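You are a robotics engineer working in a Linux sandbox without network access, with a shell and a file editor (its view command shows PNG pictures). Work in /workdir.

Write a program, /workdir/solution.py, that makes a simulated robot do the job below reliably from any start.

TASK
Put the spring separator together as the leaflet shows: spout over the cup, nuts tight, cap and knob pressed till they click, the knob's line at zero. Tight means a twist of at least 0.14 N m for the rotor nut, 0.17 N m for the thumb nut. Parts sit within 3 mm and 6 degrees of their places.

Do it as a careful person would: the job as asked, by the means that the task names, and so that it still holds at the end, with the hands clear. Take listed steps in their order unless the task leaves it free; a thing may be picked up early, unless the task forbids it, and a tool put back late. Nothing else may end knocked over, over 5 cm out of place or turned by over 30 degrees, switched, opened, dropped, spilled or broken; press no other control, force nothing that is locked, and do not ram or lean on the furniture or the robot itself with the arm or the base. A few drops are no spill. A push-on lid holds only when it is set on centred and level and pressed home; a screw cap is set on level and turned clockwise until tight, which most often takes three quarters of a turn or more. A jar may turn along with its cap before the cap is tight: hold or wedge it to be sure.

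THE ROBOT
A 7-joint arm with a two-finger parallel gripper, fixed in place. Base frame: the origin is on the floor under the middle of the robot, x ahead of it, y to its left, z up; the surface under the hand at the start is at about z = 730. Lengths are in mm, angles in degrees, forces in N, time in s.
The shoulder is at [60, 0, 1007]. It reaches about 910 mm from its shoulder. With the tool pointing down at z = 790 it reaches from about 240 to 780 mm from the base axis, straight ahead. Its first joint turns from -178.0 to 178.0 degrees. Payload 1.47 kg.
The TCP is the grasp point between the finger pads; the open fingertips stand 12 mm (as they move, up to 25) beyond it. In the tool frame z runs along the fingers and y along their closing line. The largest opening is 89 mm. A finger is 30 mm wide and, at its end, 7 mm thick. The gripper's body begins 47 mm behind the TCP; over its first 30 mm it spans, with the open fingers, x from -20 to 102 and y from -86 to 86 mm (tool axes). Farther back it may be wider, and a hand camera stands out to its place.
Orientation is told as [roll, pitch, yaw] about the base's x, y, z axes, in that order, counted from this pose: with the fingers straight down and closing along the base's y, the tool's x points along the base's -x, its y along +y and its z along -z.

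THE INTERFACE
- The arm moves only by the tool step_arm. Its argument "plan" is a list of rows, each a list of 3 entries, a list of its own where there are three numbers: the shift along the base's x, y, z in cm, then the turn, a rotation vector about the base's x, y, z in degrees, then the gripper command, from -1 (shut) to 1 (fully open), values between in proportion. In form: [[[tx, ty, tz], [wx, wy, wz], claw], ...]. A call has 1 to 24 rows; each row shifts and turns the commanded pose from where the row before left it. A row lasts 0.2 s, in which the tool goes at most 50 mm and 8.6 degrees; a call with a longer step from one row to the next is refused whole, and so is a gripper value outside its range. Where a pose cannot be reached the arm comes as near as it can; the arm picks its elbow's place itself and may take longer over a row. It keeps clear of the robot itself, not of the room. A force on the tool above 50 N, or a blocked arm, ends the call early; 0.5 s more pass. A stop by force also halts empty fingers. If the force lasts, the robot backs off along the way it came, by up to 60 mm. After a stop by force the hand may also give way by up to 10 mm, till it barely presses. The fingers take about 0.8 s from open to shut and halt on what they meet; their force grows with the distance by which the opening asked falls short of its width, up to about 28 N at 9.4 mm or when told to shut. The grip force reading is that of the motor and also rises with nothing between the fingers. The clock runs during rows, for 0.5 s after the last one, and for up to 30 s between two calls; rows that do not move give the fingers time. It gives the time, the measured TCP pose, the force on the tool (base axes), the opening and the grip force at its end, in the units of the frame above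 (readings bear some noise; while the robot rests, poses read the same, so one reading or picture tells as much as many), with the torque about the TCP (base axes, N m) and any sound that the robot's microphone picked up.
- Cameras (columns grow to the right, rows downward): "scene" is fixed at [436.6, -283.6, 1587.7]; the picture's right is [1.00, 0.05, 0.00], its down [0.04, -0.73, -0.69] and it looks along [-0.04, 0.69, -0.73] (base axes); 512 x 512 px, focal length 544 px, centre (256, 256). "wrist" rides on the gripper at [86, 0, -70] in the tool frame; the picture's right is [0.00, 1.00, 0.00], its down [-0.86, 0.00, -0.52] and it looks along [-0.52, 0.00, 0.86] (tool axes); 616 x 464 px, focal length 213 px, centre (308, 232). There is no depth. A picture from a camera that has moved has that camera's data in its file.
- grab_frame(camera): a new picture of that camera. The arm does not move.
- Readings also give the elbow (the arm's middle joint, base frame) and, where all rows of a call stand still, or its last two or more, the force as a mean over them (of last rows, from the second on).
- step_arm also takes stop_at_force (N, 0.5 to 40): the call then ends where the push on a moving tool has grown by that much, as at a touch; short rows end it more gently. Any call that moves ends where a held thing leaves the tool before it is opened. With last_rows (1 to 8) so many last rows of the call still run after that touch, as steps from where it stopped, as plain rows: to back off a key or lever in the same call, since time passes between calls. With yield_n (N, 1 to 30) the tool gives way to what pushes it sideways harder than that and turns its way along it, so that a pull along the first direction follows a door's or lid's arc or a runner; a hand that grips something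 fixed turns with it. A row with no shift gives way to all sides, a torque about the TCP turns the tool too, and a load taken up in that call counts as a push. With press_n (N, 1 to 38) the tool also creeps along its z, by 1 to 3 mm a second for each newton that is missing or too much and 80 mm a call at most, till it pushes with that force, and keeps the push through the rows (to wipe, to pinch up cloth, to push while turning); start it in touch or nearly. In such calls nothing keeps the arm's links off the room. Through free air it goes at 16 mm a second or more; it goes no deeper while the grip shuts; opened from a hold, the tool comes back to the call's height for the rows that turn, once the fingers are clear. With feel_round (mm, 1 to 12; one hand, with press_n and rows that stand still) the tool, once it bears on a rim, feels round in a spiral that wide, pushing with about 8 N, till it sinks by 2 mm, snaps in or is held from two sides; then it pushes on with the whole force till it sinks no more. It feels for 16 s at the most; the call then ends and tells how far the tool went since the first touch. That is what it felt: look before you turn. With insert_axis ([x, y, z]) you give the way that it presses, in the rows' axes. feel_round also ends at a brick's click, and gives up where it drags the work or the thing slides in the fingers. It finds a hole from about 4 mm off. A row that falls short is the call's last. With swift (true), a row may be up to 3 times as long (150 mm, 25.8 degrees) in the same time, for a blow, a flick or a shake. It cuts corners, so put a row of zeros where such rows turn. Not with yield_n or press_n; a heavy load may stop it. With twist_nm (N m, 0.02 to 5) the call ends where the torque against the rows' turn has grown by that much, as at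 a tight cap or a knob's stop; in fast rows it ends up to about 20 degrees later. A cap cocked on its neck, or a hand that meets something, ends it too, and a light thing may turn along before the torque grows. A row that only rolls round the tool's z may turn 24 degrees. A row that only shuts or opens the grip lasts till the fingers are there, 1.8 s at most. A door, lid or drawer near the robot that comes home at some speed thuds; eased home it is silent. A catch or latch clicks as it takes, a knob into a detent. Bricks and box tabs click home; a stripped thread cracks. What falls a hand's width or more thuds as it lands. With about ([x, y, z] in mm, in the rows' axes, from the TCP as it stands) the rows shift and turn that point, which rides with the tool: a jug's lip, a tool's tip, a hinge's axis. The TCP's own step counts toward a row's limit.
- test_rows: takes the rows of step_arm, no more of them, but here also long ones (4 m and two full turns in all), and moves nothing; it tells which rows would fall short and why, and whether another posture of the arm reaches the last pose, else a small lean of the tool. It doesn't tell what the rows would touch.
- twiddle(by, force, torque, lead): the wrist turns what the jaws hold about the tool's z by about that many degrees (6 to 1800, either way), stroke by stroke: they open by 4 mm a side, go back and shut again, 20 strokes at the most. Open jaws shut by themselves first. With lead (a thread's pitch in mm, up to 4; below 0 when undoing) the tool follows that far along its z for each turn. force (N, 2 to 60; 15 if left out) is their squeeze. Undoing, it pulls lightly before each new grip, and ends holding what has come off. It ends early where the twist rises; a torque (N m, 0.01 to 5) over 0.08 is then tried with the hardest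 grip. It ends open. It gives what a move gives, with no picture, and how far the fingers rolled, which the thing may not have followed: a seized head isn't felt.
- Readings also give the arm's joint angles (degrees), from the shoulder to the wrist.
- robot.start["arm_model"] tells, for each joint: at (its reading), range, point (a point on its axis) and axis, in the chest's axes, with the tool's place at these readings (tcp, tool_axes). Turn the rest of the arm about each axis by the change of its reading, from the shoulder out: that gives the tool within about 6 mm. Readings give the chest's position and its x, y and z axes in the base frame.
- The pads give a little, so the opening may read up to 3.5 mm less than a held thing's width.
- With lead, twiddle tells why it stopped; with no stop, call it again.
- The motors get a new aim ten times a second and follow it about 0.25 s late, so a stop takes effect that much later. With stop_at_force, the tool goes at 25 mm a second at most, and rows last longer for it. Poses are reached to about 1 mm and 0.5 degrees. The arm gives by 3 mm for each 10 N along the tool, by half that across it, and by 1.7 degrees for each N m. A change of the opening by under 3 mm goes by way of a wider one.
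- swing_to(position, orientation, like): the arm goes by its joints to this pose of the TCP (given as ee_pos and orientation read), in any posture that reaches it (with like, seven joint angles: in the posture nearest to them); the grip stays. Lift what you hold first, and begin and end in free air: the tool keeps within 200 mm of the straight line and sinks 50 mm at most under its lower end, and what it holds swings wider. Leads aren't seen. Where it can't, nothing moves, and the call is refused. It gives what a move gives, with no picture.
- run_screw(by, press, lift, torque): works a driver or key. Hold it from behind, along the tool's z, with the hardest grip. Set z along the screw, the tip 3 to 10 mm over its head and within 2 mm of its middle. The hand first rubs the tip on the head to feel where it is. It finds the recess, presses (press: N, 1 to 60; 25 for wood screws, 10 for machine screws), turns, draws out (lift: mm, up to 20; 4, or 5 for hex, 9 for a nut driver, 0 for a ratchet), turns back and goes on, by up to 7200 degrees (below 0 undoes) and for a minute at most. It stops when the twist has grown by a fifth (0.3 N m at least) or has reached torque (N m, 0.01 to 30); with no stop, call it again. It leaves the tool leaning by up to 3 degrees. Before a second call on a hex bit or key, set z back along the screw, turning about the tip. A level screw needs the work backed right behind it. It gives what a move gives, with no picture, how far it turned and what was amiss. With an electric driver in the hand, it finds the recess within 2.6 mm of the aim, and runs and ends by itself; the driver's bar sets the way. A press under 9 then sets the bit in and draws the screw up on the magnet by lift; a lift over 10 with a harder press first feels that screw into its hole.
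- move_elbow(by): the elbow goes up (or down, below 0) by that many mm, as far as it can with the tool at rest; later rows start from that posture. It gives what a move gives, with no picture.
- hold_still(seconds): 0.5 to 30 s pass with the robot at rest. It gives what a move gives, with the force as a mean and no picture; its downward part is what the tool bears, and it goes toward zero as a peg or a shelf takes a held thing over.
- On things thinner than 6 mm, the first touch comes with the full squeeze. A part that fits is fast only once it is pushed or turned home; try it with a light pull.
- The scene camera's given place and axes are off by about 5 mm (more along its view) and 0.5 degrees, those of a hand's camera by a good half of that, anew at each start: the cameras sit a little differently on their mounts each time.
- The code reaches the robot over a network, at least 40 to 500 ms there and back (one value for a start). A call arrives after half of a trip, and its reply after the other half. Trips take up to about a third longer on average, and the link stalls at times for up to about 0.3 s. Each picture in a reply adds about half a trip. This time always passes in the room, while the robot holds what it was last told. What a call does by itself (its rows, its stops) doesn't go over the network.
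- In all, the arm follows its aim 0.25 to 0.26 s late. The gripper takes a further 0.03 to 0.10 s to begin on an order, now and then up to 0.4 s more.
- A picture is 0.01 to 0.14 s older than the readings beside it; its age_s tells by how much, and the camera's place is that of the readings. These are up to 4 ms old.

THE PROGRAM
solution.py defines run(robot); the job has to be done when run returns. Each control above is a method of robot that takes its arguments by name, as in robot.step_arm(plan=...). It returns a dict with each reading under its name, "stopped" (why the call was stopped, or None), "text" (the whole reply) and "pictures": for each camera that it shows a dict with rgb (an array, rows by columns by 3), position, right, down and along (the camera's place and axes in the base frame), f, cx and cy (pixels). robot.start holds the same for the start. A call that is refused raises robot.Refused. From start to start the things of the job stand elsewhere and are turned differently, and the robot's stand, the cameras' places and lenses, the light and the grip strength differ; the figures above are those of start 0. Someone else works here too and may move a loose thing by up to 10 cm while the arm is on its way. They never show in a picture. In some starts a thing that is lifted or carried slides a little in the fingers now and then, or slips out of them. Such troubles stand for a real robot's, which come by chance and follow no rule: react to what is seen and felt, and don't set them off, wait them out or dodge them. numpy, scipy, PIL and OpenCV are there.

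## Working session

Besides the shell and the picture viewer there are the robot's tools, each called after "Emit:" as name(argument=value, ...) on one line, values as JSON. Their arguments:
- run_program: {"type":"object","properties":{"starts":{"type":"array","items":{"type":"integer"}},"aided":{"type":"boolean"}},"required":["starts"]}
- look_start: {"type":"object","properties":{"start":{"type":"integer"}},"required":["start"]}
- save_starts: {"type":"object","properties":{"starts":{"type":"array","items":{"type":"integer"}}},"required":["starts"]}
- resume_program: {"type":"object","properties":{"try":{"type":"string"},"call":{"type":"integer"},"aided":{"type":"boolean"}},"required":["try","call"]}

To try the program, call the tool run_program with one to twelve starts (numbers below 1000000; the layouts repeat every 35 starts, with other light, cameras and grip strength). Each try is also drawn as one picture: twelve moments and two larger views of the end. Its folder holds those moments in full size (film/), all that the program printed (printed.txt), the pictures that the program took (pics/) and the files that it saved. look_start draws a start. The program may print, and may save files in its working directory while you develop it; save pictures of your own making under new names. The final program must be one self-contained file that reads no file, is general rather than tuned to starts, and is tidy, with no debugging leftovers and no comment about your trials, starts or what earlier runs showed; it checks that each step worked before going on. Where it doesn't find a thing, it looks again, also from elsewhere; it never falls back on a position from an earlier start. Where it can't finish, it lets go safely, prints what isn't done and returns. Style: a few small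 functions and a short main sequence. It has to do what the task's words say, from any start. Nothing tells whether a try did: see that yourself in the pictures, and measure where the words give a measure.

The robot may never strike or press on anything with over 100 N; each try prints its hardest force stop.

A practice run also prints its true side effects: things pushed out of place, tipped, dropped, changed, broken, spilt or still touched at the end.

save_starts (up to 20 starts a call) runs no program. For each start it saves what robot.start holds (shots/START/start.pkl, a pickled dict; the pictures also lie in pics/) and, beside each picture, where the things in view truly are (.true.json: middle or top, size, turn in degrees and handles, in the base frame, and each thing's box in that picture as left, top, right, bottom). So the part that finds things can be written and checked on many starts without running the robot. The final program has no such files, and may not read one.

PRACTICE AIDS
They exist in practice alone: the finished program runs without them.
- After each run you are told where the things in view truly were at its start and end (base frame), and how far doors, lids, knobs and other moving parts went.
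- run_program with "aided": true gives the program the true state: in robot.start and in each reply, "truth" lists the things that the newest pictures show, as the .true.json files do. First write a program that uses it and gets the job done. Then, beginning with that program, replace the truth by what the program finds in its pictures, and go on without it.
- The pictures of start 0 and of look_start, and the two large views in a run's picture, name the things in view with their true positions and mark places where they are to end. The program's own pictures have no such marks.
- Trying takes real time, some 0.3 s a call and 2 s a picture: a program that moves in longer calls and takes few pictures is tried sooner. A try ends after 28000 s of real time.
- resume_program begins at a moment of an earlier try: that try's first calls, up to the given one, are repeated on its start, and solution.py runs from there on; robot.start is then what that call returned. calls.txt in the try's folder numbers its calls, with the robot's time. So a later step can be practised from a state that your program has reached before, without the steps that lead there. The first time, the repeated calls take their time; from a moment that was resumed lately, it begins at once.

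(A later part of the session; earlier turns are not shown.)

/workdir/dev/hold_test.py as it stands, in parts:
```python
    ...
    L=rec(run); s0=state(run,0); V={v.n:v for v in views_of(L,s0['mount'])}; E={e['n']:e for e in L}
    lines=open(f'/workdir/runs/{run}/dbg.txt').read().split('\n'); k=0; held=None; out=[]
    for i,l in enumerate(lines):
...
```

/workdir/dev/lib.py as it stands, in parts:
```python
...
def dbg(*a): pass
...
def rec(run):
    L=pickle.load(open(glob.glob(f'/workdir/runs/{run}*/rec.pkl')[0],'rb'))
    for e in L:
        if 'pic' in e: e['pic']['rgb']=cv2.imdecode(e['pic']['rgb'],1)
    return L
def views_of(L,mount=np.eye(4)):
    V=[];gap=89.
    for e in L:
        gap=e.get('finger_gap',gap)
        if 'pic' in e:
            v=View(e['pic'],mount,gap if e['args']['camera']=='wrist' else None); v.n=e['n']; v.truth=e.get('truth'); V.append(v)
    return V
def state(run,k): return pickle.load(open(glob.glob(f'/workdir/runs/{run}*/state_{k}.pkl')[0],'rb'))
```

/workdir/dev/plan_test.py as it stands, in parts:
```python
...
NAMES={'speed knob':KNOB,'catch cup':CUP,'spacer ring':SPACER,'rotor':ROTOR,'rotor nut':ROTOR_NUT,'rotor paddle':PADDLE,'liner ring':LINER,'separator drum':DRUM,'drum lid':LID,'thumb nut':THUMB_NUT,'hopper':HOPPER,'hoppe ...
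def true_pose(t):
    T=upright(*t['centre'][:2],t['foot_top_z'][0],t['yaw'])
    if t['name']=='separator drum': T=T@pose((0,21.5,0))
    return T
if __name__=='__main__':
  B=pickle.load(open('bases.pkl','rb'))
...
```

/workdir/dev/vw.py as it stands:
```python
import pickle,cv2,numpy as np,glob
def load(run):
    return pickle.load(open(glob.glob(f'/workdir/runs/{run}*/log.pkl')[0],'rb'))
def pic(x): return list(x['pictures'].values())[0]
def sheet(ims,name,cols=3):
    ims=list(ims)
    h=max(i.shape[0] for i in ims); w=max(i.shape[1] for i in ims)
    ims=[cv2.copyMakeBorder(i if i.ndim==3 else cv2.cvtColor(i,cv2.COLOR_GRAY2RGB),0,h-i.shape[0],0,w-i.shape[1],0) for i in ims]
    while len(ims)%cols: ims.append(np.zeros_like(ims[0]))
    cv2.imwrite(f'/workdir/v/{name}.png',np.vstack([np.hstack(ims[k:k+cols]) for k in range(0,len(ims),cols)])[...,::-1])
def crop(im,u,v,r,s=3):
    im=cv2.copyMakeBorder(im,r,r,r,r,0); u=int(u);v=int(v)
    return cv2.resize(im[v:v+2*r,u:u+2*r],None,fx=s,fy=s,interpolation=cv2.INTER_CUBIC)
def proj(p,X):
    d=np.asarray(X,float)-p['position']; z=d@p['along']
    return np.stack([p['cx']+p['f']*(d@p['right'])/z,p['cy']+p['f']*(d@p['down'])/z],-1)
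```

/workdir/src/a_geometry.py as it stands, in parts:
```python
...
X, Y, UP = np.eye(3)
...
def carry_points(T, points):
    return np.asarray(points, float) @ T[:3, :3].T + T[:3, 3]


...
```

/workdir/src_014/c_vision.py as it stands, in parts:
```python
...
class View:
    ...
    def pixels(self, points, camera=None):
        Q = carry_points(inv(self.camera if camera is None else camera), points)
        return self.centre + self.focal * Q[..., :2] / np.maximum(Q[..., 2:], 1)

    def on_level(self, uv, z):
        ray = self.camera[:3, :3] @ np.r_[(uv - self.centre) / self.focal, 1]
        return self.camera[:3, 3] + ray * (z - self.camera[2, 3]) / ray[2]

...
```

Emit:
run_program(starts=[10,12,13,14,15,16,17,18,19,20,21,22], aided=true)

```text
start 10: the program ran to its end; ended at 558 s after 257 calls; force stops 0; side effects: none; picture: runs/015_start10/film.png
truly, at the start (base frame, mm): spacer ring middle [248.0, 499.0, 735.0], turned -33.0 degrees; rotor middle [405.0, 369.0, 743.0], turned 33.0 degrees; rotor paddle middle [493.0, 238.0, 749.0], turned 63.0 degrees; rotor paddle middle [521.0, 224.0, 749.0], turned 63.0 degrees; rotor paddle middle [550.0, 209.0, 749.0], turned 63.0 degrees; rotor paddle middle [578.0, 195.0, 749.0], turned 63.0 degrees; liner ring middle [196.0, 627.0, 750.0], turned -30.0 degrees; catch cup middle [575.0, 345.0, 750.0], turned -39.0 degrees; separator drum middle [402.0, 679.0, 774.0], turned -96.0 degrees; drum lid middle [789.0, 401.0, 744.0], turned -39.0 degrees; hopper middle [722.0, 284.0, 756.0], turned 0.0 degrees; rotor nut middle [311.0, 523.0, 741.0], turned -159.0 degrees; thumb nut middle [618.0, 400.0, 738.0], turned 154.0 degrees; thumb nut middle [645.0, 327.0, 738.0], turned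 98.0 degrees; hopper cap middle [604.0, 268.0, 742.0], turned -41.0 degrees; speed knob middle [630.0, 128.0, 738.0], turned 23.0 degrees
truly, at the end (base frame, mm): spacer ring middle [274.0, 497.0, 735.0], turned -174.0 degrees; rotor middle [405.0, 369.0, 743.0], turned 33.0 degrees; rotor paddle middle [474.0, 299.0, 744.0], turned 62.0 degrees; rotor paddle middle [521.0, 224.0, 749.0], turned 63.0 degrees; rotor paddle middle [549.0, 274.0, 744.0], turned 62.0 degrees; rotor paddle middle [578.0, 195.0, 749.0], turned 63.0 degrees; catch cup middle [635.0, 375.0, 756.0], turned -67.0 degrees; separator drum middle [402.0, 679.0, 774.0], turned -96.0 degrees; drum lid middle [789.0, 401.0, 744.0], turned -39.0 degrees; hopper middle [734.0, 278.0, 756.0], turned 2.0 degrees; rotor nut middle [349.0, 451.0, 741.0], turned -156.0 degrees; thumb nut middle [616.0, 405.0, 738.0], turned 152.0 degrees; thumb nut middle [647.0, 325.0, 738.0], turned 98.0 degrees; hopper cap middle [613.0, 272.0, 742.0], turned -45.0 degrees; speed knob middle [626.0, 125.0, 738.0], turned 24.0 degrees; paddle rest middle [535.0, 217.0, 736.0], turned -27.0 degrees

start 12: the program ran to its end; ended at 600 s after 282 calls; force stops 0; side effects: none; picture: runs/015_start12/film.png
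truly, at the start (base frame, mm): spacer ring middle [451.0, 208.0, 735.0], turned 73.0 degrees; rotor middle [606.0, 351.0, 743.0], turned -69.0 degrees; rotor paddle middle [460.0, 15.0, 749.0], turned 15.0 degrees; rotor paddle middle [469.0, -16.0, 749.0], turned 15.0 degrees; rotor paddle middle [477.0, -47.0, 749.0], turned 15.0 degrees; rotor paddle middle [486.0, -78.0, 749.0], turned 15.0 degrees; liner ring middle [549.0, 490.0, 750.0], turned 155.0 degrees; catch cup middle [491.0, 109.0, 750.0], turned 27.0 degrees; separator drum middle [770.0, 442.0, 774.0], turned -155.0 degrees; drum lid middle [872.0, -99.0, 744.0], turned -177.0 degrees; hopper middle [719.0, -102.0, 756.0], turned -97.0 degrees; rotor nut middle [451.0, 451.0, 741.0], turned 88.0 degrees; thumb nut middle [627.0, 46.0, 738.0], turned -81.0 degrees; thumb nut middle [747.0, 46.0, 738.0], turned 155.0 degrees; hopper cap middle [594.0, -53.0, 742.0], turned -72.0 degrees; speed knob middle [689.0, -14.0, 738.0], turned 93.0 degrees
truly, at the end (base frame, mm): spacer ring middle [451.0, 197.0, 735.0], turned 73.0 degrees; rotor middle [606.0, 351.0, 743.0], turned -69.0 degrees; rotor paddle middle [499.0, 25.0, 744.0], turned 14.0 degrees; rotor paddle middle [469.0, -16.0, 749.0], turned 15.0 degrees; rotor paddle middle [533.0, -74.0, 732.0], turned 15.0 degrees; rotor paddle middle [486.0, -78.0, 749.0], turned 15.0 degrees; liner ring middle [549.0, 490.0, 750.0], turned 155.0 degrees; catch cup middle [496.0, 83.0, 750.0], turned 27.0 degrees; separator drum middle [770.0, 442.0, 774.0], turned -155.0 degrees; drum lid middle [872.0, -99.0, 744.0], turned -177.0 degrees; hopper middle [775.0, -47.0, 752.0], turned -75.0 degrees; rotor nut middle [450.0, 449.0, 741.0], turned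 86.0 degrees; thumb nut middle [627.0, 54.0, 742.0], turned -85.0 degrees; thumb nut middle [750.0, 47.0, 738.0], turned 151.0 degrees; hopper cap middle [603.0, -55.0, 742.0], turned -76.0 degrees; speed knob middle [672.0, -26.0, 738.0], turned 92.0 degrees

start 13: the program ran to its end; ended at 621 s after 290 calls; force stops 0; side effects: sep hopper on the floor; picture: runs/015_start13/film.png
truly, at the start (base frame, mm): spacer ring middle [122.0, 452.0, 735.0], turned -59.0 degrees; rotor middle [80.0, 539.0, 743.0], turned -51.0 degrees; rotor paddle middle [295.0, 328.0, 749.0], turned 22.0 degrees; rotor paddle middle [307.0, 298.0, 749.0], turned 22.0 degrees; rotor paddle middle [319.0, 268.0, 749.0], turned 22.0 degrees; rotor paddle middle [331.0, 239.0, 749.0], turned 22.0 degrees; liner ring middle [59.0, 764.0, 750.0], turned -38.0 degrees; catch cup middle [338.0, 401.0, 750.0], turned -107.0 degrees; separator drum middle [226.0, 736.0, 774.0], turned -40.0 degrees; drum lid middle [520.0, 490.0, 744.0], turned -32.0 degrees; hopper middle [466.0, 337.0, 756.0], turned -55.0 degrees; rotor nut middle [153.0, 488.0, 741.0], turned -130.0 degrees; thumb nut middle [412.0, 450.0, 738.0], turned 97.0 degrees; thumb nut middle [399.0, 363.0, 738.0], turned -72.0 degrees; hopper cap middle [425.0, 238.0, 742.0], turned 39.0 degrees; speed knob middle [530.0, 306.0, 738.0], turned -145.0 degrees
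truly, at the end (base frame, mm): spacer ring middle [98.0, 463.0, 735.0], turned -58.0 degrees; rotor middle [76.0, 543.0, 743.0], turned -48.0 degrees; rotor paddle middle [295.0, 327.0, 749.0], turned 22.0 degrees; rotor paddle middle [307.0, 297.0, 749.0], turned 22.0 degrees; rotor paddle middle [362.0, 294.0, 744.0], turned 22.0 degrees; rotor paddle middle [374.0, 249.0, 744.0], turned 22.0 degrees; liner ring middle [59.0, 764.0, 750.0], turned -38.0 degrees; catch cup middle [353.0, 392.0, 750.0], turned -107.0 degrees; separator drum middle [226.0, 736.0, 774.0], turned -40.0 degrees; drum lid middle [520.0, 490.0, 744.0], turned -32.0 degrees; hopper middle [1001.0, 372.0, 22.0], turned -1.0 degrees; rotor nut middle [107.0, 540.0, 746.0], turned -103.0 degrees; thumb nut middle [354.0, 468.0, 738.0], turned 4.0 degrees; thumb nut middle [414.0, 365.0, 738.0], turned -69.0 degrees; hopper cap middle [458.0, 246.0, 742.0], turned 43.0 degrees; speed knob middle [525.0, 297.0, 738.0], turned -152.0 degrees

start 14: the program ran to its end; ended at 710 s after 299 calls; force stops 0; side effects: none; picture: runs/015_start14/film.png
truly, at the start (base frame, mm): spacer ring middle [164.0, 399.0, 735.0], turned 47.0 degrees; rotor middle [138.0, 562.0, 743.0], turned -33.0 degrees; rotor paddle middle [260.0, 313.0, 749.0], turned 12.0 degrees; rotor paddle middle [267.0, 281.0, 749.0], turned 12.0 degrees; rotor paddle middle [274.0, 250.0, 749.0], turned 12.0 degrees; rotor paddle middle [281.0, 219.0, 749.0], turned 12.0 degrees; liner ring middle [10.0, 635.0, 750.0], turned 31.0 degrees; catch cup middle [368.0, 323.0, 750.0], turned 118.0 degrees; separator drum middle [203.0, 713.0, 774.0], turned 17.0 degrees; drum lid middle [566.0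, 391.0, 744.0], turned 66.0 degrees; hopper middle [396.0, 100.0, 756.0], turned 169.0 degrees; rotor nut middle [87.0, 465.0, 741.0], turned -58.0 degrees; thumb nut middle [443.0, 435.0, 738.0], turned -79.0 degrees; thumb nut middle [443.0, 296.0, 738.0], turned 120.0 degrees; hopper cap middle [480.0, 236.0, 742.0], turned 109.0 degrees; speed knob middle [325.0, 178.0, 738.0], turned -71.0 degrees
truly, at the end (base frame, mm): spacer ring middle [164.0, 406.0, 735.0], turned 39.0 degrees; rotor middle [138.0, 562.0, 743.0], turned -33.0 degrees; rotor paddle middle [228.0, 346.0, 732.0], turned 27.0 degrees; rotor paddle middle [266.0, 284.0, 749.0], turned 12.0 degrees; rotor paddle middle [299.0, 269.0, 745.0], turned 12.0 degrees; rotor paddle middle [279.0, 222.0, 749.0], turned 12.0 degrees; liner ring middle [10.0, 635.0, 750.0], turned 31.0 degrees; catch cup middle [396.0, 328.0, 750.0], turned 101.0 degrees; separator drum middle [203.0, 713.0, 774.0], turned 17.0 degrees; drum lid middle [566.0, 391.0, 744.0], turned 66.0 degrees; hopper middle [418.0, 96.0, 756.0], turned 170.0 degrees; rotor nut middle [61.0, 500.0, 741.0], turned -70.0 degrees; thumb nut middle [457.0, 428.0, 738.0], turned -80.0 degrees; speed knob middle [345.0, 168.0, 738.0], turned -67.0 degrees; paddle rest middle [270.0, 269.0, 736.0], turned -78.0 degrees; separator base middle [307.0, 498.0, 808.0], turned -45.0 degrees

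start 15: the program ran to its end; ended at 617 s after 292 calls; force stops 0; side effects: none; picture: runs/015_start15/film.png
truly, at the start (base frame, mm): spacer ring middle [238.0, 416.0, 735.0], turned 69.0 degrees; rotor middle [280.0, 585.0, 743.0], turned 31.0 degrees; rotor paddle middle [384.0, 255.0, 749.0], turned 46.0 degrees; rotor paddle middle [407.0, 233.0, 749.0], turned 46.0 degrees; rotor paddle middle [430.0, 210.0, 749.0], turned 46.0 degrees; rotor paddle middle [453.0, 188.0, 749.0], turned 46.0 degrees; liner ring middle [172.0, 675.0, 750.0], turned -143.0 degrees; catch cup middle [283.0, 292.0, 750.0], turned -51.0 degrees; separator drum middle [315.0, 755.0, 774.0], turned -120.0 degrees; drum lid middle [655.0, 351.0, 744.0], turned -37.0 degrees; hopper middle [612.0, 237.0, 756.0], turned -45.0 degrees; rotor nut middle [168.0, 483.0, 741.0], turned 12.0 degrees; thumb nut middle [497.0, 356.0, 738.0], turned -52.0 degrees; thumb nut middle [564.0, 281.0, 738.0], turned -17.0 degrees; hopper cap middle [510.0, 218.0, 742.0], turned -42.0 degrees; speed knob middle [563.0, 187.0, 738.0], turned -36.0 degrees
truly, at the end (base frame, mm): spacer ring middle [250.0, 425.0, 735.0], turned 65.0 degrees; rotor middle [280.0, 585.0, 743.0], turned 31.0 degrees; rotor paddle middle [439.0, 269.0, 744.0], turned 45.0 degrees; rotor paddle middle [407.0, 233.0, 749.0], turned 46.0 degrees; rotor paddle middle [476.0, 225.0, 744.0], turned 46.0 degrees; rotor paddle middle [453.0, 188.0, 749.0], turned 46.0 degrees; liner ring middle [172.0, 675.0, 750.0], turned -143.0 degrees; catch cup middle [208.0, 337.0, 756.0], turned -112.0 degrees; separator drum middle [315.0, 755.0, 774.0], turned -120.0 degrees; drum lid middle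 [655.0, 351.0, 744.0], turned -37.0 degrees; hopper middle [599.0, 249.0, 756.0], turned -43.0 degrees; rotor nut middle [174.0, 473.0, 741.0], turned 31.0 degrees; thumb nut middle [500.0, 350.0, 738.0], turned -48.0 degrees; thumb nut middle [549.0, 293.0, 742.0], turned -13.0 degrees; hopper cap middle [538.0, 198.0, 742.0], turned -45.0 degrees; speed knob middle [494.0, 270.0, 738.0], turned -37.0 degrees

start 16: the program ran to its end; ended at 661 s after 286 calls; force stops 0; side effects: sep hopper on the floor; sep knob on the floor; picture: runs/015_start16/film.png
truly, at the start (base frame, mm): spacer ring middle [406.0, 231.0, 735.0], turned 62.0 degrees; rotor middle [500.0, 353.0, 743.0], turned -86.0 degrees; rotor paddle middle [359.0, 114.0, 749.0], turned 7.0 degrees; rotor paddle middle [363.0, 82.0, 749.0], turned 7.0 degrees; rotor paddle middle [367.0, 51.0, 749.0], turned 7.0 degrees; rotor paddle middle [371.0, 19.0, 749.0], turned 7.0 degrees; liner ring middle [449.0, 487.0, 750.0], turned 95.0 degrees; catch cup middle [439.0, 35.0, 750.0], turned -5.0 degrees; separator drum middle [684.0, 442.0, 774.0], turned -54.0 degrees; drum lid middle [684.0, -65.0, 744.0], turned 89.0 degrees; hopper middle [576.0, -126.0, 756.0], turned -80.0 degrees; rotor nut middle [355.0, 256.0, 741.0], turned 153.0 degrees; thumb nut middle [429.0, 134.0, 738.0], turned -50.0 degrees; thumb nut middle [601.0, 49.0, 738.0], turned 115.0 degrees; hopper cap middle [467.0, -50.0, 742.0], turned -148.0 degrees; speed knob middle [451.0, -130.0, 738.0], turned 128.0 degrees
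truly, at the end (base frame, mm): spacer ring middle [395.0, 232.0, 735.0], turned 5.0 degrees; rotor middle [500.0, 353.0, 743.0], turned -86.0 degrees; rotor paddle middle [359.0, 114.0, 749.0], turned 7.0 degrees; rotor paddle middle [399.0, 120.0, 744.0], turned 8.0 degrees; rotor paddle middle [426.0, 49.0, 744.0], turned 8.0 degrees; rotor paddle middle [371.0, 19.0, 749.0], turned 7.0 degrees; liner ring middle [449.0, 487.0, 750.0], turned 95.0 degrees; catch cup middle [454.0, 14.0, 750.0], turned -8.0 degrees; separator drum middle [684.0, 442.0, 774.0], turned -54.0 degrees; drum lid middle [684.0, -65.0, 744.0], turned 89.0 degrees; rotor nut middle [336.0, 232.0, 741.0], turned 143.0 degrees; thumb nut middle [428.0, 170.0, 738.0], turned -44.0 degrees; thumb nut middle [798.0, 8.0, 738.0], turned 31.0 degrees; hopper cap middle [539.0, -59.0, 742.0], turned -150.0 degrees; paddle rest middle [365.0, 66.0, 736.0], turned -83.0 degrees; separator base middle [569.0, 185.0, 808.0], turned -90.0 degrees

start 17: the program ran to its end; ended at 659 s after 267 calls; force stops 0; side effects: none; picture: runs/015_start17/film.png
truly, at the start (base frame, mm): spacer ring middle [217.0, 546.0, 735.0], turned -39.0 degrees; rotor middle [280.0, 317.0, 743.0], turned 93.0 degrees; rotor paddle middle [407.0, 168.0, 749.0], turned 40.0 degrees; rotor paddle middle [428.0, 144.0, 749.0], turned 40.0 degrees; rotor paddle middle [449.0, 119.0, 749.0], turned 40.0 degrees; rotor paddle middle [469.0, 95.0, 749.0], turned 40.0 degrees; liner ring middle [84.0, 569.0, 750.0], turned -45.0 degrees; catch cup middle [413.0, 263.0, 750.0], turned -55.0 degrees; separator drum middle [293.0, 706.0, 774.0], turned 107.0 degrees; drum lid middle [692.0,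 409.0, 744.0], turned 115.0 degrees; hopper middle [633.0, 244.0, 756.0], turned -47.0 degrees; rotor nut middle [187.0, 409.0, 741.0], turned -113.0 degrees; thumb nut middle [494.0, 330.0, 738.0], turned -18.0 degrees; thumb nut middle [544.0, 388.0, 738.0], turned 110.0 degrees; hopper cap middle [507.0, 194.0, 742.0], turned -42.0 degrees; speed knob middle [552.0, 262.0, 738.0], turned -143.0 degrees
truly, at the end (base frame, mm): spacer ring middle [179.0, 457.0, 735.0], turned -34.0 degrees; rotor middle [280.0, 317.0, 743.0], turned 93.0 degrees; rotor paddle middle [408.0, 166.0, 749.0], turned 41.0 degrees; rotor paddle middle [481.0, 173.0, 744.0], turned 41.0 degrees; rotor paddle middle [475.0, 149.0, 744.0], turned 41.0 degrees; rotor paddle middle [471.0, 93.0, 749.0], turned 41.0 degrees; liner ring middle [84.0, 569.0, 750.0], turned -45.0 degrees; catch cup middle [372.0, 316.0, 750.0], turned -72.0 degrees; separator drum middle [293.0, 706.0, 774.0], turned 107.0 degrees; drum lid middle [692.0, 409.0, 744.0], turned 115.0 degrees; hopper middle [638.0, 299.0, 752.0], turned -17.0 degrees; rotor nut middle [145.0, 400.0, 742.0], turned -58.0 degrees; thumb nut middle [496.0, 322.0, 738.0], turned -24.0 degrees; thumb nut middle [548.0, 378.0, 738.0], turned 93.0 degrees; hopper cap middle [557.0, 183.0, 742.0], turned -84.0 degrees; speed knob middle [559.0, 250.0, 738.0], turned -143.0 degrees

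start 18: the program ran to its end; ended at 633 s after 287 calls; force stops 0; side effects: none; picture: runs/015_start18/film.png
truly, at the start (base frame, mm): spacer ring middle [302.0, 342.0, 735.0], turned 3.0 degrees; rotor middle [264.0, 486.0, 743.0], turned -47.0 degrees; rotor paddle middle [428.0, 142.0, 749.0], turned 65.0 degrees; rotor paddle middle [457.0, 128.0, 749.0], turned 65.0 degrees; rotor paddle middle [486.0, 115.0, 749.0], turned 65.0 degrees; rotor paddle middle [515.0, 102.0, 749.0], turned 65.0 degrees; liner ring middle [143.0, 542.0, 750.0], turned 155.0 degrees; catch cup middle [543.0, 214.0, 750.0], turned -54.0 degrees; separator drum middle [378.0, 632.0, 774.0], turned -24.0 degrees; drum lid middle [679.0, 375.0, 744.0], turned -55.0 degrees; hopper middle [654.0, 195.0, 756.0], turned -32.0 degrees; rotor nut middle [238.0, 402.0, 741.0], turned 75.0 degrees; thumb nut middle [370.0, 298.0, 738.0], turned -78.0 degrees; thumb nut middle [586.0, 288.0, 738.0], turned -143.0 degrees; hopper cap middle [394.0, 218.0, 742.0], turned -17.0 degrees; speed knob middle [585.0, 161.0, 738.0], turned 101.0 degrees
truly, at the end (base frame, mm): spacer ring middle [291.0, 356.0, 735.0], turned -3.0 degrees; rotor middle [264.0, 486.0, 743.0], turned -47.0 degrees; rotor paddle middle [427.0, 140.0, 749.0], turned 66.0 degrees; rotor paddle middle [456.0, 128.0, 749.0], turned 65.0 degrees; rotor paddle middle [475.0, 174.0, 744.0], turned 65.0 degrees; rotor paddle middle [515.0, 102.0, 749.0], turned 65.0 degrees; liner ring middle [143.0, 542.0, 750.0], turned 155.0 degrees; catch cup middle [530.0, 187.0, 750.0], turned -56.0 degrees; separator drum middle [378.0, 632.0, 774.0], turned -24.0 degrees; drum lid middle [679.0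, 375.0, 744.0], turned -55.0 degrees; hopper middle [661.0, 234.0, 752.0], turned 10.0 degrees; rotor nut middle [242.0, 410.0, 741.0], turned 74.0 degrees; thumb nut middle [383.0, 287.0, 738.0], turned -69.0 degrees; thumb nut middle [567.0, 198.0, 742.0], turned -1.0 degrees; hopper cap middle [391.0, 225.0, 742.0], turned -20.0 degrees; speed knob middle [594.0, 148.0, 738.0], turned 96.0 degrees

start 19: the program ran to its end; ended at 614 s after 291 calls; force stops 0; side effects: none; picture: runs/015_start19/film.png
truly, at the start (base frame, mm): spacer ring middle [236.0, 299.0, 735.0], turned 71.0 degrees; rotor middle [316.0, 251.0, 743.0], turned -45.0 degrees; rotor paddle middle [463.0, 77.0, 749.0], turned 45.0 degrees; rotor paddle middle [486.0, 55.0, 749.0], turned 45.0 degrees; rotor paddle middle [508.0, 32.0, 749.0], turned 45.0 degrees; rotor paddle middle [531.0, 9.0, 749.0], turned 45.0 degrees; liner ring middle [233.0, 587.0, 750.0], turned -111.0 degrees; catch cup middle [421.0, 133.0, 750.0], turned -161.0 degrees; separator drum middle [437.0, 520.0, 774.0], turned -36.0 degrees; drum lid middle [734.0, 265.0, 744.0], turned -52.0 degrees; hopper middle [698.0, 128.0, 756.0], turned -44.0 degrees; rotor nut middle [188.0, 453.0, 741.0], turned -55.0 degrees; thumb nut middle [510.0, 146.0, 738.0], turned -116.0 degrees; thumb nut middle [624.0, 152.0, 738.0], turned -57.0 degrees; hopper cap middle [570.0, 61.0, 742.0], turned -38.0 degrees; speed knob middle [589.0, -18.0, 738.0], turned 61.0 degrees
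truly, at the end (base frame, mm): spacer ring middle [226.0, 299.0, 735.0], turned 70.0 degrees; rotor middle [316.0, 251.0, 743.0], turned -45.0 degrees; rotor paddle middle [522.0, 81.0, 732.0], turned 44.0 degrees; rotor paddle middle [484.0, 56.0, 749.0], turned 44.0 degrees; rotor paddle middle [555.0, 93.0, 732.0], turned 44.0 degrees; rotor paddle middle [529.0, 11.0, 749.0], turned 44.0 degrees; liner ring middle [233.0, 587.0, 750.0], turned -111.0 degrees; catch cup middle [394.0, 147.0, 750.0], turned -171.0 degrees; separator drum middle [437.0, 520.0, 774.0], turned -36.0 degrees; drum lid middle [734.0, 265.0, 744.0], turned -52.0 degrees; hopper middle [696.0, 128.0, 756.0], turned -55.0 degrees; rotor nut middle [174.0, 450.0, 741.0], turned -49.0 degrees; thumb nut middle [553.0, 141.0, 738.0], turned -114.0 degrees; thumb nut middle [643.0, 153.0, 738.0], turned -53.0 degrees; hopper cap middle [566.0, 44.0, 742.0], turned -32.0 degrees; speed knob middle [597.0, -26.0, 738.0], turned 73.0 degrees

start 20: the program ran to its end; ended at 521 s after 229 calls; force stops 0; side effects: none; picture: runs/015_start20/film.png
truly, at the start (base frame, mm): spacer ring middle [73.0, 449.0, 735.0], turned -163.0 degrees; rotor middle [163.0, 381.0, 743.0], turned -54.0 degrees; rotor paddle middle [324.0, 240.0, 749.0], turned 42.0 degrees; rotor paddle middle [346.0, 216.0, 749.0], turned 42.0 degrees; rotor paddle middle [367.0, 192.0, 749.0], turned 42.0 degrees; rotor paddle middle [388.0, 169.0, 749.0], turned 42.0 degrees; liner ring middle [31.0, 768.0, 750.0], turned 53.0 degrees; catch cup middle [337.0, 337.0, 750.0], turned -31.0 degrees; separator drum middle [203.0, 713.0, 774.0], turned -8.0 degrees; drum lid middle [516.0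, 414.0, 744.0], turned -40.0 degrees; hopper middle [503.0, 265.0, 756.0], turned -42.0 degrees; rotor nut middle [29.0, 567.0, 741.0], turned 5.0 degrees; thumb nut middle [393.0, 376.0, 738.0], turned -50.0 degrees; thumb nut middle [436.0, 289.0, 738.0], turned 127.0 degrees; hopper cap middle [268.0, 272.0, 742.0], turned -51.0 degrees; speed knob middle [435.0, 199.0, 738.0], turned 159.0 degrees
truly, at the end (base frame, mm):

start 21: the program ran to its end; ended at 570 s after 267 calls; force stops 0; side effects: none; picture: runs/015_start21/film.png
truly, at the start (base frame, mm): spacer ring middle [103.0, 454.0, 735.0], turned -131.0 degrees; rotor middle [195.0, 556.0, 743.0], turned -32.0 degrees; rotor paddle middle [367.0, 245.0, 749.0], turned 43.0 degrees; rotor paddle middle [388.0, 222.0, 749.0], turned 43.0 degrees; rotor paddle middle [410.0, 198.0, 749.0], turned 43.0 degrees; rotor paddle middle [432.0, 175.0, 749.0], turned 43.0 degrees; liner ring middle [98.0, 659.0, 750.0], turned 56.0 degrees; catch cup middle [272.0, 352.0, 750.0], turned 129.0 degrees; separator drum middle [234.0, 756.0, 774.0], turned -35.0 degrees; drum lid middle [673.0, 469.0, 744.0], turned 48.0 degrees; hopper middle [633.0, 316.0, 756.0], turned -56.0 degrees; rotor nut middle [118.0, 505.0, 741.0], turned -161.0 degrees; thumb nut middle [422.0, 350.0, 738.0], turned -158.0 degrees; thumb nut middle [544.0, 428.0, 738.0], turned 129.0 degrees; hopper cap middle [451.0, 266.0, 742.0], turned 154.0 degrees; speed knob middle [526.0, 230.0, 738.0], turned 91.0 degrees
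truly, at the end (base frame, mm): spacer ring middle [88.0, 457.0, 735.0], turned -131.0 degrees; rotor middle [195.0, 556.0, 743.0], turned -32.0 degrees; rotor paddle middle [367.0, 245.0, 749.0], turned 43.0 degrees; rotor paddle middle [460.0, 215.0, 744.0], turned 42.0 degrees; rotor paddle middle [410.0, 198.0, 749.0], turned 43.0 degrees; rotor paddle middle [484.0, 199.0, 744.0], turned 42.0 degrees; liner ring middle [98.0, 659.0, 750.0], turned 56.0 degrees; catch cup middle [290.0, 328.0, 750.0], turned 136.0 degrees; separator drum middle [234.0, 756.0, 774.0], turned -35.0 degrees; drum lid middle [673.0, 469.0, 744.0], turned 48.0 degrees; hopper middle [564.0, 207.0, 764.0], turned 23.0 degrees; rotor nut middle [125.0, 499.0, 741.0], turned -157.0 degrees; thumb nut middle [368.0, 312.0, 738.0], turned -161.0 degrees; thumb nut middle [550.0, 425.0, 738.0], turned 135.0 degrees; hopper cap middle [437.0, 269.0, 742.0], turned 152.0 degrees; speed knob middle [541.0, 223.0, 738.0], turned 102.0 degrees

start 22: the program ran to its end; ended at 665 s after 291 calls; force stops 0; side effects: none; picture: runs/015_start22/film.png
truly, at the start (base frame, mm): spacer ring middle [62.0, 608.0, 735.0], turned -167.0 degrees; rotor middle [96.0, 517.0, 743.0], turned -140.0 degrees; rotor paddle middle [267.0, 317.0, 749.0], turned 35.0 degrees; rotor paddle middle [285.0, 291.0, 749.0], turned 35.0 degrees; rotor paddle middle [303.0, 265.0, 749.0], turned 35.0 degrees; rotor paddle middle [322.0, 238.0, 749.0], turned 35.0 degrees; liner ring middle [33.0, 732.0, 750.0], turned 44.0 degrees; catch cup middle [188.0, 441.0, 750.0], turned -22.0 degrees; separator drum middle [195.0, 781.0, 774.0], turned -36.0 degrees; drum lid middle [534.0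, 519.0, 744.0], turned -130.0 degrees; hopper middle [392.0, 203.0, 756.0], turned 164.0 degrees; rotor nut middle [10.0, 630.0, 741.0], turned -134.0 degrees; thumb nut middle [424.0, 464.0, 738.0], turned -45.0 degrees; thumb nut middle [353.0, 447.0, 738.0], turned -37.0 degrees; hopper cap middle [338.0, 365.0, 742.0], turned -40.0 degrees; speed knob middle [446.0, 340.0, 738.0], turned 2.0 degrees
truly, at the end (base frame, mm): spacer ring middle [73.0, 603.0, 735.0], turned -160.0 degrees; rotor middle [96.0, 517.0, 743.0], turned -140.0 degrees; rotor paddle middle [267.0, 317.0, 749.0], turned 35.0 degrees; rotor paddle middle [382.0, 318.0, 735.0], turned 41.0 degrees; rotor paddle middle [389.0, 296.0, 732.0], turned 36.0 degrees; rotor paddle middle [322.0, 238.0, 749.0], turned 35.0 degrees; liner ring middle [33.0, 732.0, 750.0], turned 44.0 degrees; catch cup middle [205.0, 418.0, 756.0], turned -86.0 degrees; separator drum middle [195.0, 781.0, 774.0], turned -36.0 degrees; drum lid middle [534.0, 519.0, 744.0], turned -130.0 degrees; hopper middle [439.0, 226.0, 752.0], turned 146.0 degrees; rotor nut middle [1.0, 623.0, 741.0], turned -133.0 degrees; thumb nut middle [413.0, 433.0, 738.0], turned -45.0 degrees; thumb nut middle [221.0, 328.0, 738.0], turned -48.0 degrees; hopper cap middle [336.0, 370.0, 742.0], turned -42.0 degrees; speed knob middle [479.0, 362.0, 738.0], turned -6.0 degrees
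```

```bash
cd /workdir; cat runs/015_*/dbg.txt | grep "^DROP" | awk '{k=$3" "$4; r[k]=r[k]" "substr($2,1,7)":"$5"/"$6} END{for(k in r)print k,r[k]}' | sort -n; grep -h "TROUBLE\|Error" runs/015_*/dbg.txt | sort | uniq -c
```

```text
18 0  rotor_n:0/1 paddle:0/1 spacer:0/3 rotor_n:0/1 thumb_n:0/3 paddle:0/1 paddle:0/1 paddle:0/1 spacer:0/1 rotor_n:0/1 thumb_n:0/0
18 120  paddle:0/14 thumb_n:90/1 cap:0/18 cap:0/11 cap:gone/ spacer:0/14
18 200  cup:0/17 knob:0/21 cup:0/21 paddle:90/5 cup:0/22 cap:0/17 cup:0/20 thumb_n:0/29 paddle:gone/ knob:0/31 thumb_n:0/21 paddle:90/15
18 60  knob:0/3 cup:0/9 thumb_n:0/8 knob:0/8
50 0  spacer:0/0 thumb_n:0/0 paddle:0/1 rotor_n:0/1 paddle:90/9 rotor_n:0/1
50 120  hopper:0/9 hopper:0/18 cap:0/13 hopper:70/51 paddle:0/6 knob:0/19 rotor_n:0/13 thumb_n:0/15 thumb_n:90/102 thumb_n:0/18 cup:0/28 paddle:0/18 spacer:0/4 cap:0/15
50 200  cup:86/65 thumb_n:90/4 cup:86/77 rotor_n:0/23 thumb_n:0/45 hopper:180/975 rotor_n:90/30 cap:0/9 spacer:0/18 paddle:gone/ cup:0/27
50 60  cap:0/6 thumb_n:180/49 paddle:58/27 thumb_n:90/18 knob:0/9 hopper:70/36 cup:0/38
150 0  knob:0/1 paddle:0/1 hopper:0/1 paddle:0/1 thumb_n:0/4 paddle:0/1 knob:0/3 rotor_n:0/2 thumb_n:180/178
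150 120  spacer:180/24 cap:0/13 paddle:90/25 knob:0/3 spacer:0/30 thumb_n:0/15 rotor_n:0/2 paddle:0/15 knob:0/154 cup:0/50 spacer:0/11 cap:0/14 paddle:0/9 paddle:79/10
150 200  hopper:70/73 rotor_n:180/59 hopper:70/524 cap:0/33 spacer:0/13 rotor_n:0/29 spacer:180/31 cap:0/36 thumb_n:gone/ knob:0/17 hopper:161/133 cup:86/32
150 60  thumb_n:180/202 paddle:0/5 thumb_n:0/5 paddle:90/29 knob:0/8 thumb_n:180/40 hopper:70/47
      3 TROUBLE it is not where it was
      1 TROUBLE the arm was stopped on its way (stopped in row 10: the held thing left the tool; the commanded pose is now the measured one)
      1 TROUBLE the arm was stopped on its way (stopped in row 7: the held thing left the tool; the commanded pose is now the measured one)
```

```bash
cd /workdir/dev; cat > /tmp/t.py <<'EOF'
from lib import *
import os
for d in sorted(glob.glob('/workdir/runs/01[45]_*')):
    run=os.path.basename(d); lines=open(d+'/dbg.txt').read().split('\n')
    for i,l in enumerate(lines):
        if 'it is not where it was' in l:
            print(run,[x for x in lines[:i] if x.startswith('see')][-1:], [x[:60] for x in lines[i-4:i-1]])
    L=pickle.load(open(d+'/rec.pkl','rb')); last={}
    held=0
    for e in L:
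        if e.get('grasp_force',0)>10: held=e['n']; hp=np.array(e['ee_pos'])
        for t in e.get('truth') or []:
            if 'pic' not in e or t['name'] in('rotor paddle','thumb nut'): continue
            c=np.array(t['centre'])
            if t['name'] in last:
                c0,n0,touched=last[t['name']]
                if norm(c-c0)>8 and not touched: print('   ',run,t['name'],'moved',(c-c0).round(),'between',n0,e['n'])
            last[t['name']]=[c,e['n'],False]
        if 'ee_pos' in e:
            for v in last.values():
                if norm(np.array(e['ee_pos'])-v[0])<75: v[2]=True
EOF
./py /tmp/t.py | cut -c1-250; tail -5 ../runs/015_start20/dbg.txt | cut -c1-200; grep -h "held thing left" -B4 ../runs/015*/dbg.txt | cut -c1-170
```

```text
014_start0 ['see cup [-10.06, -4.07] 0.0 0.04 0.57 154'] ["   #56 24 {'stop_at_force': 5} t134.9 p[393.4, 305.7, 811.1]", "   #57 4 {'stop_at_force': 5} t136.3 p[393.3, 306.2, 801.2] ", '   #58 picture']
    014_start0 speed knob moved [   1.    0. -139.] between 43 46
    014_start0 catch cup moved [  -1.    0. -145.] between 86 89
    014_start1 speed knob moved [  -1.   -1. -139.] between 40 43
    014_start1 catch cup moved [   0.    0. -146.] between 60 63
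    014_start1 separator drum moved [  73. -234.  173.] between 319 323
    014_start11 speed knob moved [  -1.    0. -141.] between 38 41
    014_start11 catch cup moved [   0.   -2. -144.] between 59 62
    014_start11 separator drum moved [-106. -284.  174.] between 322 325
    014_start11 separator drum moved [   1.    1. -160.] between 325 328
    014_start11 separator drum moved [ -1.  -1. -14.] between 328 336
    014_start2 speed knob moved [   0.    0. -140.] between 41 44
    014_start2 catch cup moved [  -1.   -1. -144.] between 67 70
    014_start2 drum lid moved [   4.    0. -152.] between 400 403
    014_start2 drum lid moved [  -1.    0. -152.] between 436 439
    014_start2 drum lid moved [   0.   -1. -152.] between 472 475
    014_start2 drum lid moved [   3.   -1. -152.] between 508 511
    014_start2 drum lid moved [   3.    0. -152.] between 544 547
    014_start34 speed knob moved [   0.    0. -140.] between 41 44
    014_start34 catch cup moved [   1.   -1. -146.] between 63 66
    014_start34 separator drum moved [ 198. -168.  171.] between 331 335
    014_start4 speed knob moved [   0.    0. -139.] between 42 45
    014_start4 catch cup moved [   0.    1. -146.] between 62 65
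    014_start4 separator drum moved [  91. -211.  156.] between 362 366
    014_start4 separator drum moved [-86. 214.  60.] between 368 429
    014_start4 separator drum moved [  -3.    1. -159.] between 429 432
    014_start4 separator drum moved [-96.   9.   0.] between 459 465
    014_start4 separator drum moved [ 190. -224.  173.] between 486 490
    014_start5 speed knob moved [   0.   -1. -139.] between 41 44
    014_start5 catch cup moved [   1.   -1. -145.] between 64 67
    014_start5 separator drum moved [ 100. -194.  173.] between 320 323
    014_start5 drum lid moved [   4.    0. -153.] between 350 353
    014_start6 speed knob moved [  -1.   -1. -138.] between 42 45
    014_start6 catch cup moved [   1.    0. -144.] between 62 65
    014_start6 separator drum moved [  84. -211.  173.] between 307 311
    014_start7 speed knob moved [   0.   -1. -139.] between 42 45
    014_start7 catch cup moved [   1.    0. -146.] between 63 66
    014_start7 separator drum moved [ 213. -254.  173.] between 376 380
    014_start8 speed knob moved [   1.   -1. -139.] between 43 46
    014_start8 catch cup moved [   0.    0. -145.] between 64 67
    014_start8 separator drum moved [  83. -232.  174.] between 336 339
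    014_start9 speed knob moved [   0.   -1. -139.] between 40 43
    014_start9 catch cup moved [  -1.    0. -146.] between 61 64
015_start17 ['see spacer [0.29, -4.15] 0.0 0.04 0.71 102'] ["   #63 24 {'stop_at_force': 5} t162.5 p[216.4, 544.2, 813.5]", "   #64 10 {'stop_at_force': 5} t165.4 p[215.9, 544.5, 775.6]", '   #65 picture']
015_start20 ['see hopper [3.34, 0.37] 0.0 0.14 0.56 126'] ['   #120 1  t271.2 p[401.8, 263.6, 935.6] y-142 F[0.06, 0.03,', '   #121 15  t275.0 p[502.1, 264.8, 929.7] y-150 F[0.12, -0.0', '   #122 picture']
015_start21 ['see thumb nut [-7.3, 2.28] 0.0 0.01 0.66 76'] ["   #111 24 {'stop_at_force': 5} t232.9 p[420.8, 350.3, 810.6", "   #112 8 {'stop_at_force': 5} t235.1 p[422.6, 349.7, 782.0]", '   #113 picture']
   #226 picture
   #227 24  t516.9 p[360.4, 376.7, 929.1] y-156 F[0.3, -0.3, 0.1] M[-0.01, -0.01, -0.03] g12.1/0.1 j3=-5 
   #228 15  t520.6 p[360.3, 377.5, 927.4] y132 F[0.03, 0.09, -0.3] M[-0.01, 0.02, 0.02] g12.1/0.1 j3=-6 
   #229 picture
real 599.14 cpu 22.84
   #163 1  t340.7 p[427.2, 141.4, 773.3] y-116 F[-0.09, -0.06, 0.0] M[0.0, -0.03, 0.02] g4.5/25.3 j3=-3 
gap 4.5 3.9
   #164 picture
   #165 5 {'stop_at_force': 10} t342.7 p[426.7, 141.4, 786.1] y-116 F[0.11, -0.09, -0.09] M[0.0, 0.0, -0.02] g4.2/26.4 j3=-3 
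   #166 21  t344.8 p[432.7, 152.4, 796.7] y-116 F[-0.8, 0.2, 0.5] M[0.03, 0.0, 0.02] g0.2/23.0 j3=-2 stopped in row 7: the held thing left the tool; the commanded pose is
TROUBLE the arm was stopped on its way (stopped in row 7: the held thing left the tool; the commanded pose is now the measured one)
--
gap 56.9 56
   #135 picture
   #136 5 {'stop_at_force': 10} t275.0 p[698.1, 129.1, 799.9] y-165 F[-0.22, -0.14, -0.16] M[-0.02, 0.04, -0.01] g56.9/20.5 j3=-19 
   #137 move_elbow {'by': 100} t276.2 p[697.8, 128.6, 800.0] y-165 F[0.9, -0.3, -0.7] M[0.04, 0.01, 0.02] g56.9/20.6 j3=-3 out of reach, approached as far as the arm can:
   #138 16  t278.6 p[695.4, 122.3, 821.9] y-165 F[0.5, -0.3, -0.3] M[-0.04, -0.02, 0.0] g0.1/16.5 j3=-3 stopped in row 10: the held thing left the tool; the commanded pos
TROUBLE the arm was stopped on its way (stopped in row 10: the held thing left the tool; the commanded pose is now the measured one)
```

```bash
cd /workdir/dev; cat > drops.py <<'EOF'
from plan_test import *
import os,re
def drop_data(i):
    run=f'015_start{i}'; L=rec(run); s=state(run,0); V=views_of(L,s['mount'])
    lines=open(f'/workdir/runs/{run}/dbg.txt').read().split('\n')
    r=[int(l.split()[1]) for l in lines if l.startswith('ROUND')][0]
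    cl=[(' '.join(l.split()[1:-1]),int(l.split()[-1])) for l in lines if l.startswith('CLOSE')]
    rnd=[v for v in V if r<v.n<=cl[0][1]]
    close=[(name,[v for v in V if v.n>n][:3]) for name,n in cl]
    T={}
    for v in V:
        if v.n>r:
            for t in v.truth: T[(t['name'],tuple(t['centre']))]=t
    return s,rnd,close,[t for t in T.values() if t['name'] in NAMES]
DROPS=(10,12,13,14,15,16,17,18,19,20,21,22)
if __name__=='__main__':
    ims=[]
    for i in DROPS:
        s,rnd,close,T=drop_data(i)
        for t in T:
            if t['tilt']>10 and t['centre'][2]>700:
                c=np.array(t['centre']); vs=min((vs for n,vs in close),key=lambda vs:norm(vs[0].on_level(vs[0].pixels([carry_points(vs[0].tool,UP*120)])[0],740)[:2]-c[:2]))
                print(i,t['name'],t['centre'],t['tilt'],t['yaw'],t['foot_top_z'],t.get('size'))
                for v in vs[:2]:
                    u=v.pixels([c])[0]; r=45 if t['name'] in('hopper','catch cup') else 27
                    im=cv2.resize(crop(v.image.astype(np.uint8),*np.clip(u,0,(615,463)),r,4),(160,160),interpolation=cv2.INTER_AREA)
                    cv2.putText(im,f"{i} {t['name'][-9:]} {t['tilt']}",(2,12),0,.42,(255,0,255),1); ims.append(im)
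    sheet(ims,'a',10)
EOF
./py drops.py
```

```text
10 spacer ring [274.0, 497.0, 735.0] 180 -174.0 [730.0, 740.0] [27.0, 27.0, 10.0]
10 catch cup [635.0, 375.0, 756.0] 86 -67.0 [728.0, 784.0] [53.0, 53.0, 40.0]
12 rotor paddle [533.0, -74.0, 732.0] 90 15.0 [730.0, 734.0] [18.0, 4.0, 28.0]
12 hopper [775.0, -47.0, 752.0] 70 -75.0 [712.0, 793.0] [56.0, 56.0, 52.0]
12 thumb nut [627.0, 54.0, 742.0] 90 -85.0 [730.0, 754.0] [24.0, 24.0, 16.0]
13 rotor nut [107.0, 540.0, 746.0] 180 -103.0 [735.0, 757.0] [23.0, 23.0, 22.0]
13 thumb nut [354.0, 468.0, 738.0] 180 4.0 [730.0, 746.0] [24.0, 24.0, 16.0]
14 rotor paddle [228.0, 346.0, 732.0] 90 27.0 [730.0, 734.0] [18.0, 4.0, 28.0]
14 rotor paddle [299.0, 269.0, 745.0] 58 12.0 [730.0, 760.0] [18.0, 4.0, 28.0]
14 thumb nut [451.0, 301.0, 742.0] 90 156.0 [729.0, 756.0] [24.0, 24.0, 16.0]
15 catch cup [208.0, 337.0, 756.0] 86 -112.0 [720.0, 792.0] [53.0, 53.0, 40.0]
15 thumb nut [549.0, 293.0, 742.0] 90 -13.0 [726.0, 759.0] [24.0, 24.0, 16.0]
16 spacer ring [395.0, 232.0, 735.0] 180 5.0 [730.0, 740.0] [27.0, 27.0, 10.0]
16 thumb nut [798.0, 8.0, 738.0] 180 31.0 [730.0, 746.0] [24.0, 24.0, 16.0]
17 hopper [638.0, 299.0, 752.0] 70 -17.0 [708.0, 797.0] [56.0, 56.0, 52.0]
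17 rotor nut [145.0, 400.0, 742.0] 90 -58.0 [726.0, 758.0] [23.0, 23.0, 22.0]
18 hopper [661.0, 234.0, 752.0] 70 10.0 [714.0, 791.0] [56.0, 56.0, 52.0]
18 thumb nut [567.0, 198.0, 742.0] 90 -1.0 [728.0, 757.0] [24.0, 24.0, 16.0]
19 rotor paddle [522.0, 81.0, 732.0] 90 44.0 [730.0, 734.0] [18.0, 4.0, 28.0]
19 rotor paddle [555.0, 93.0, 732.0] 90 44.0 [730.0, 734.0] [18.0, 4.0, 28.0]
21 hopper [564.0, 207.0, 764.0] 161 23.0 [727.0, 801.0] [56.0, 56.0, 52.0]
22 rotor paddle [382.0, 318.0, 735.0] 79 41.0 [730.0, 739.0] [18.0, 4.0, 28.0]
22 rotor paddle [389.0, 296.0, 732.0] 90 36.0 [730.0, 734.0] [18.0, 4.0, 28.0]
22 catch cup [205.0, 418.0, 756.0] 86 -86.0 [717.0, 795.0] [53.0, 53.0, 40.0]
22 hopper [439.0, 226.0, 752.0] 70 146.0 [707.0, 798.0] [56.0, 56.0, 52.0]
22 thumb nut [221.0, 328.0, 738.0] 180 -48.0 [730.0, 746.0] [24.0, 24.0, 16.0]
```

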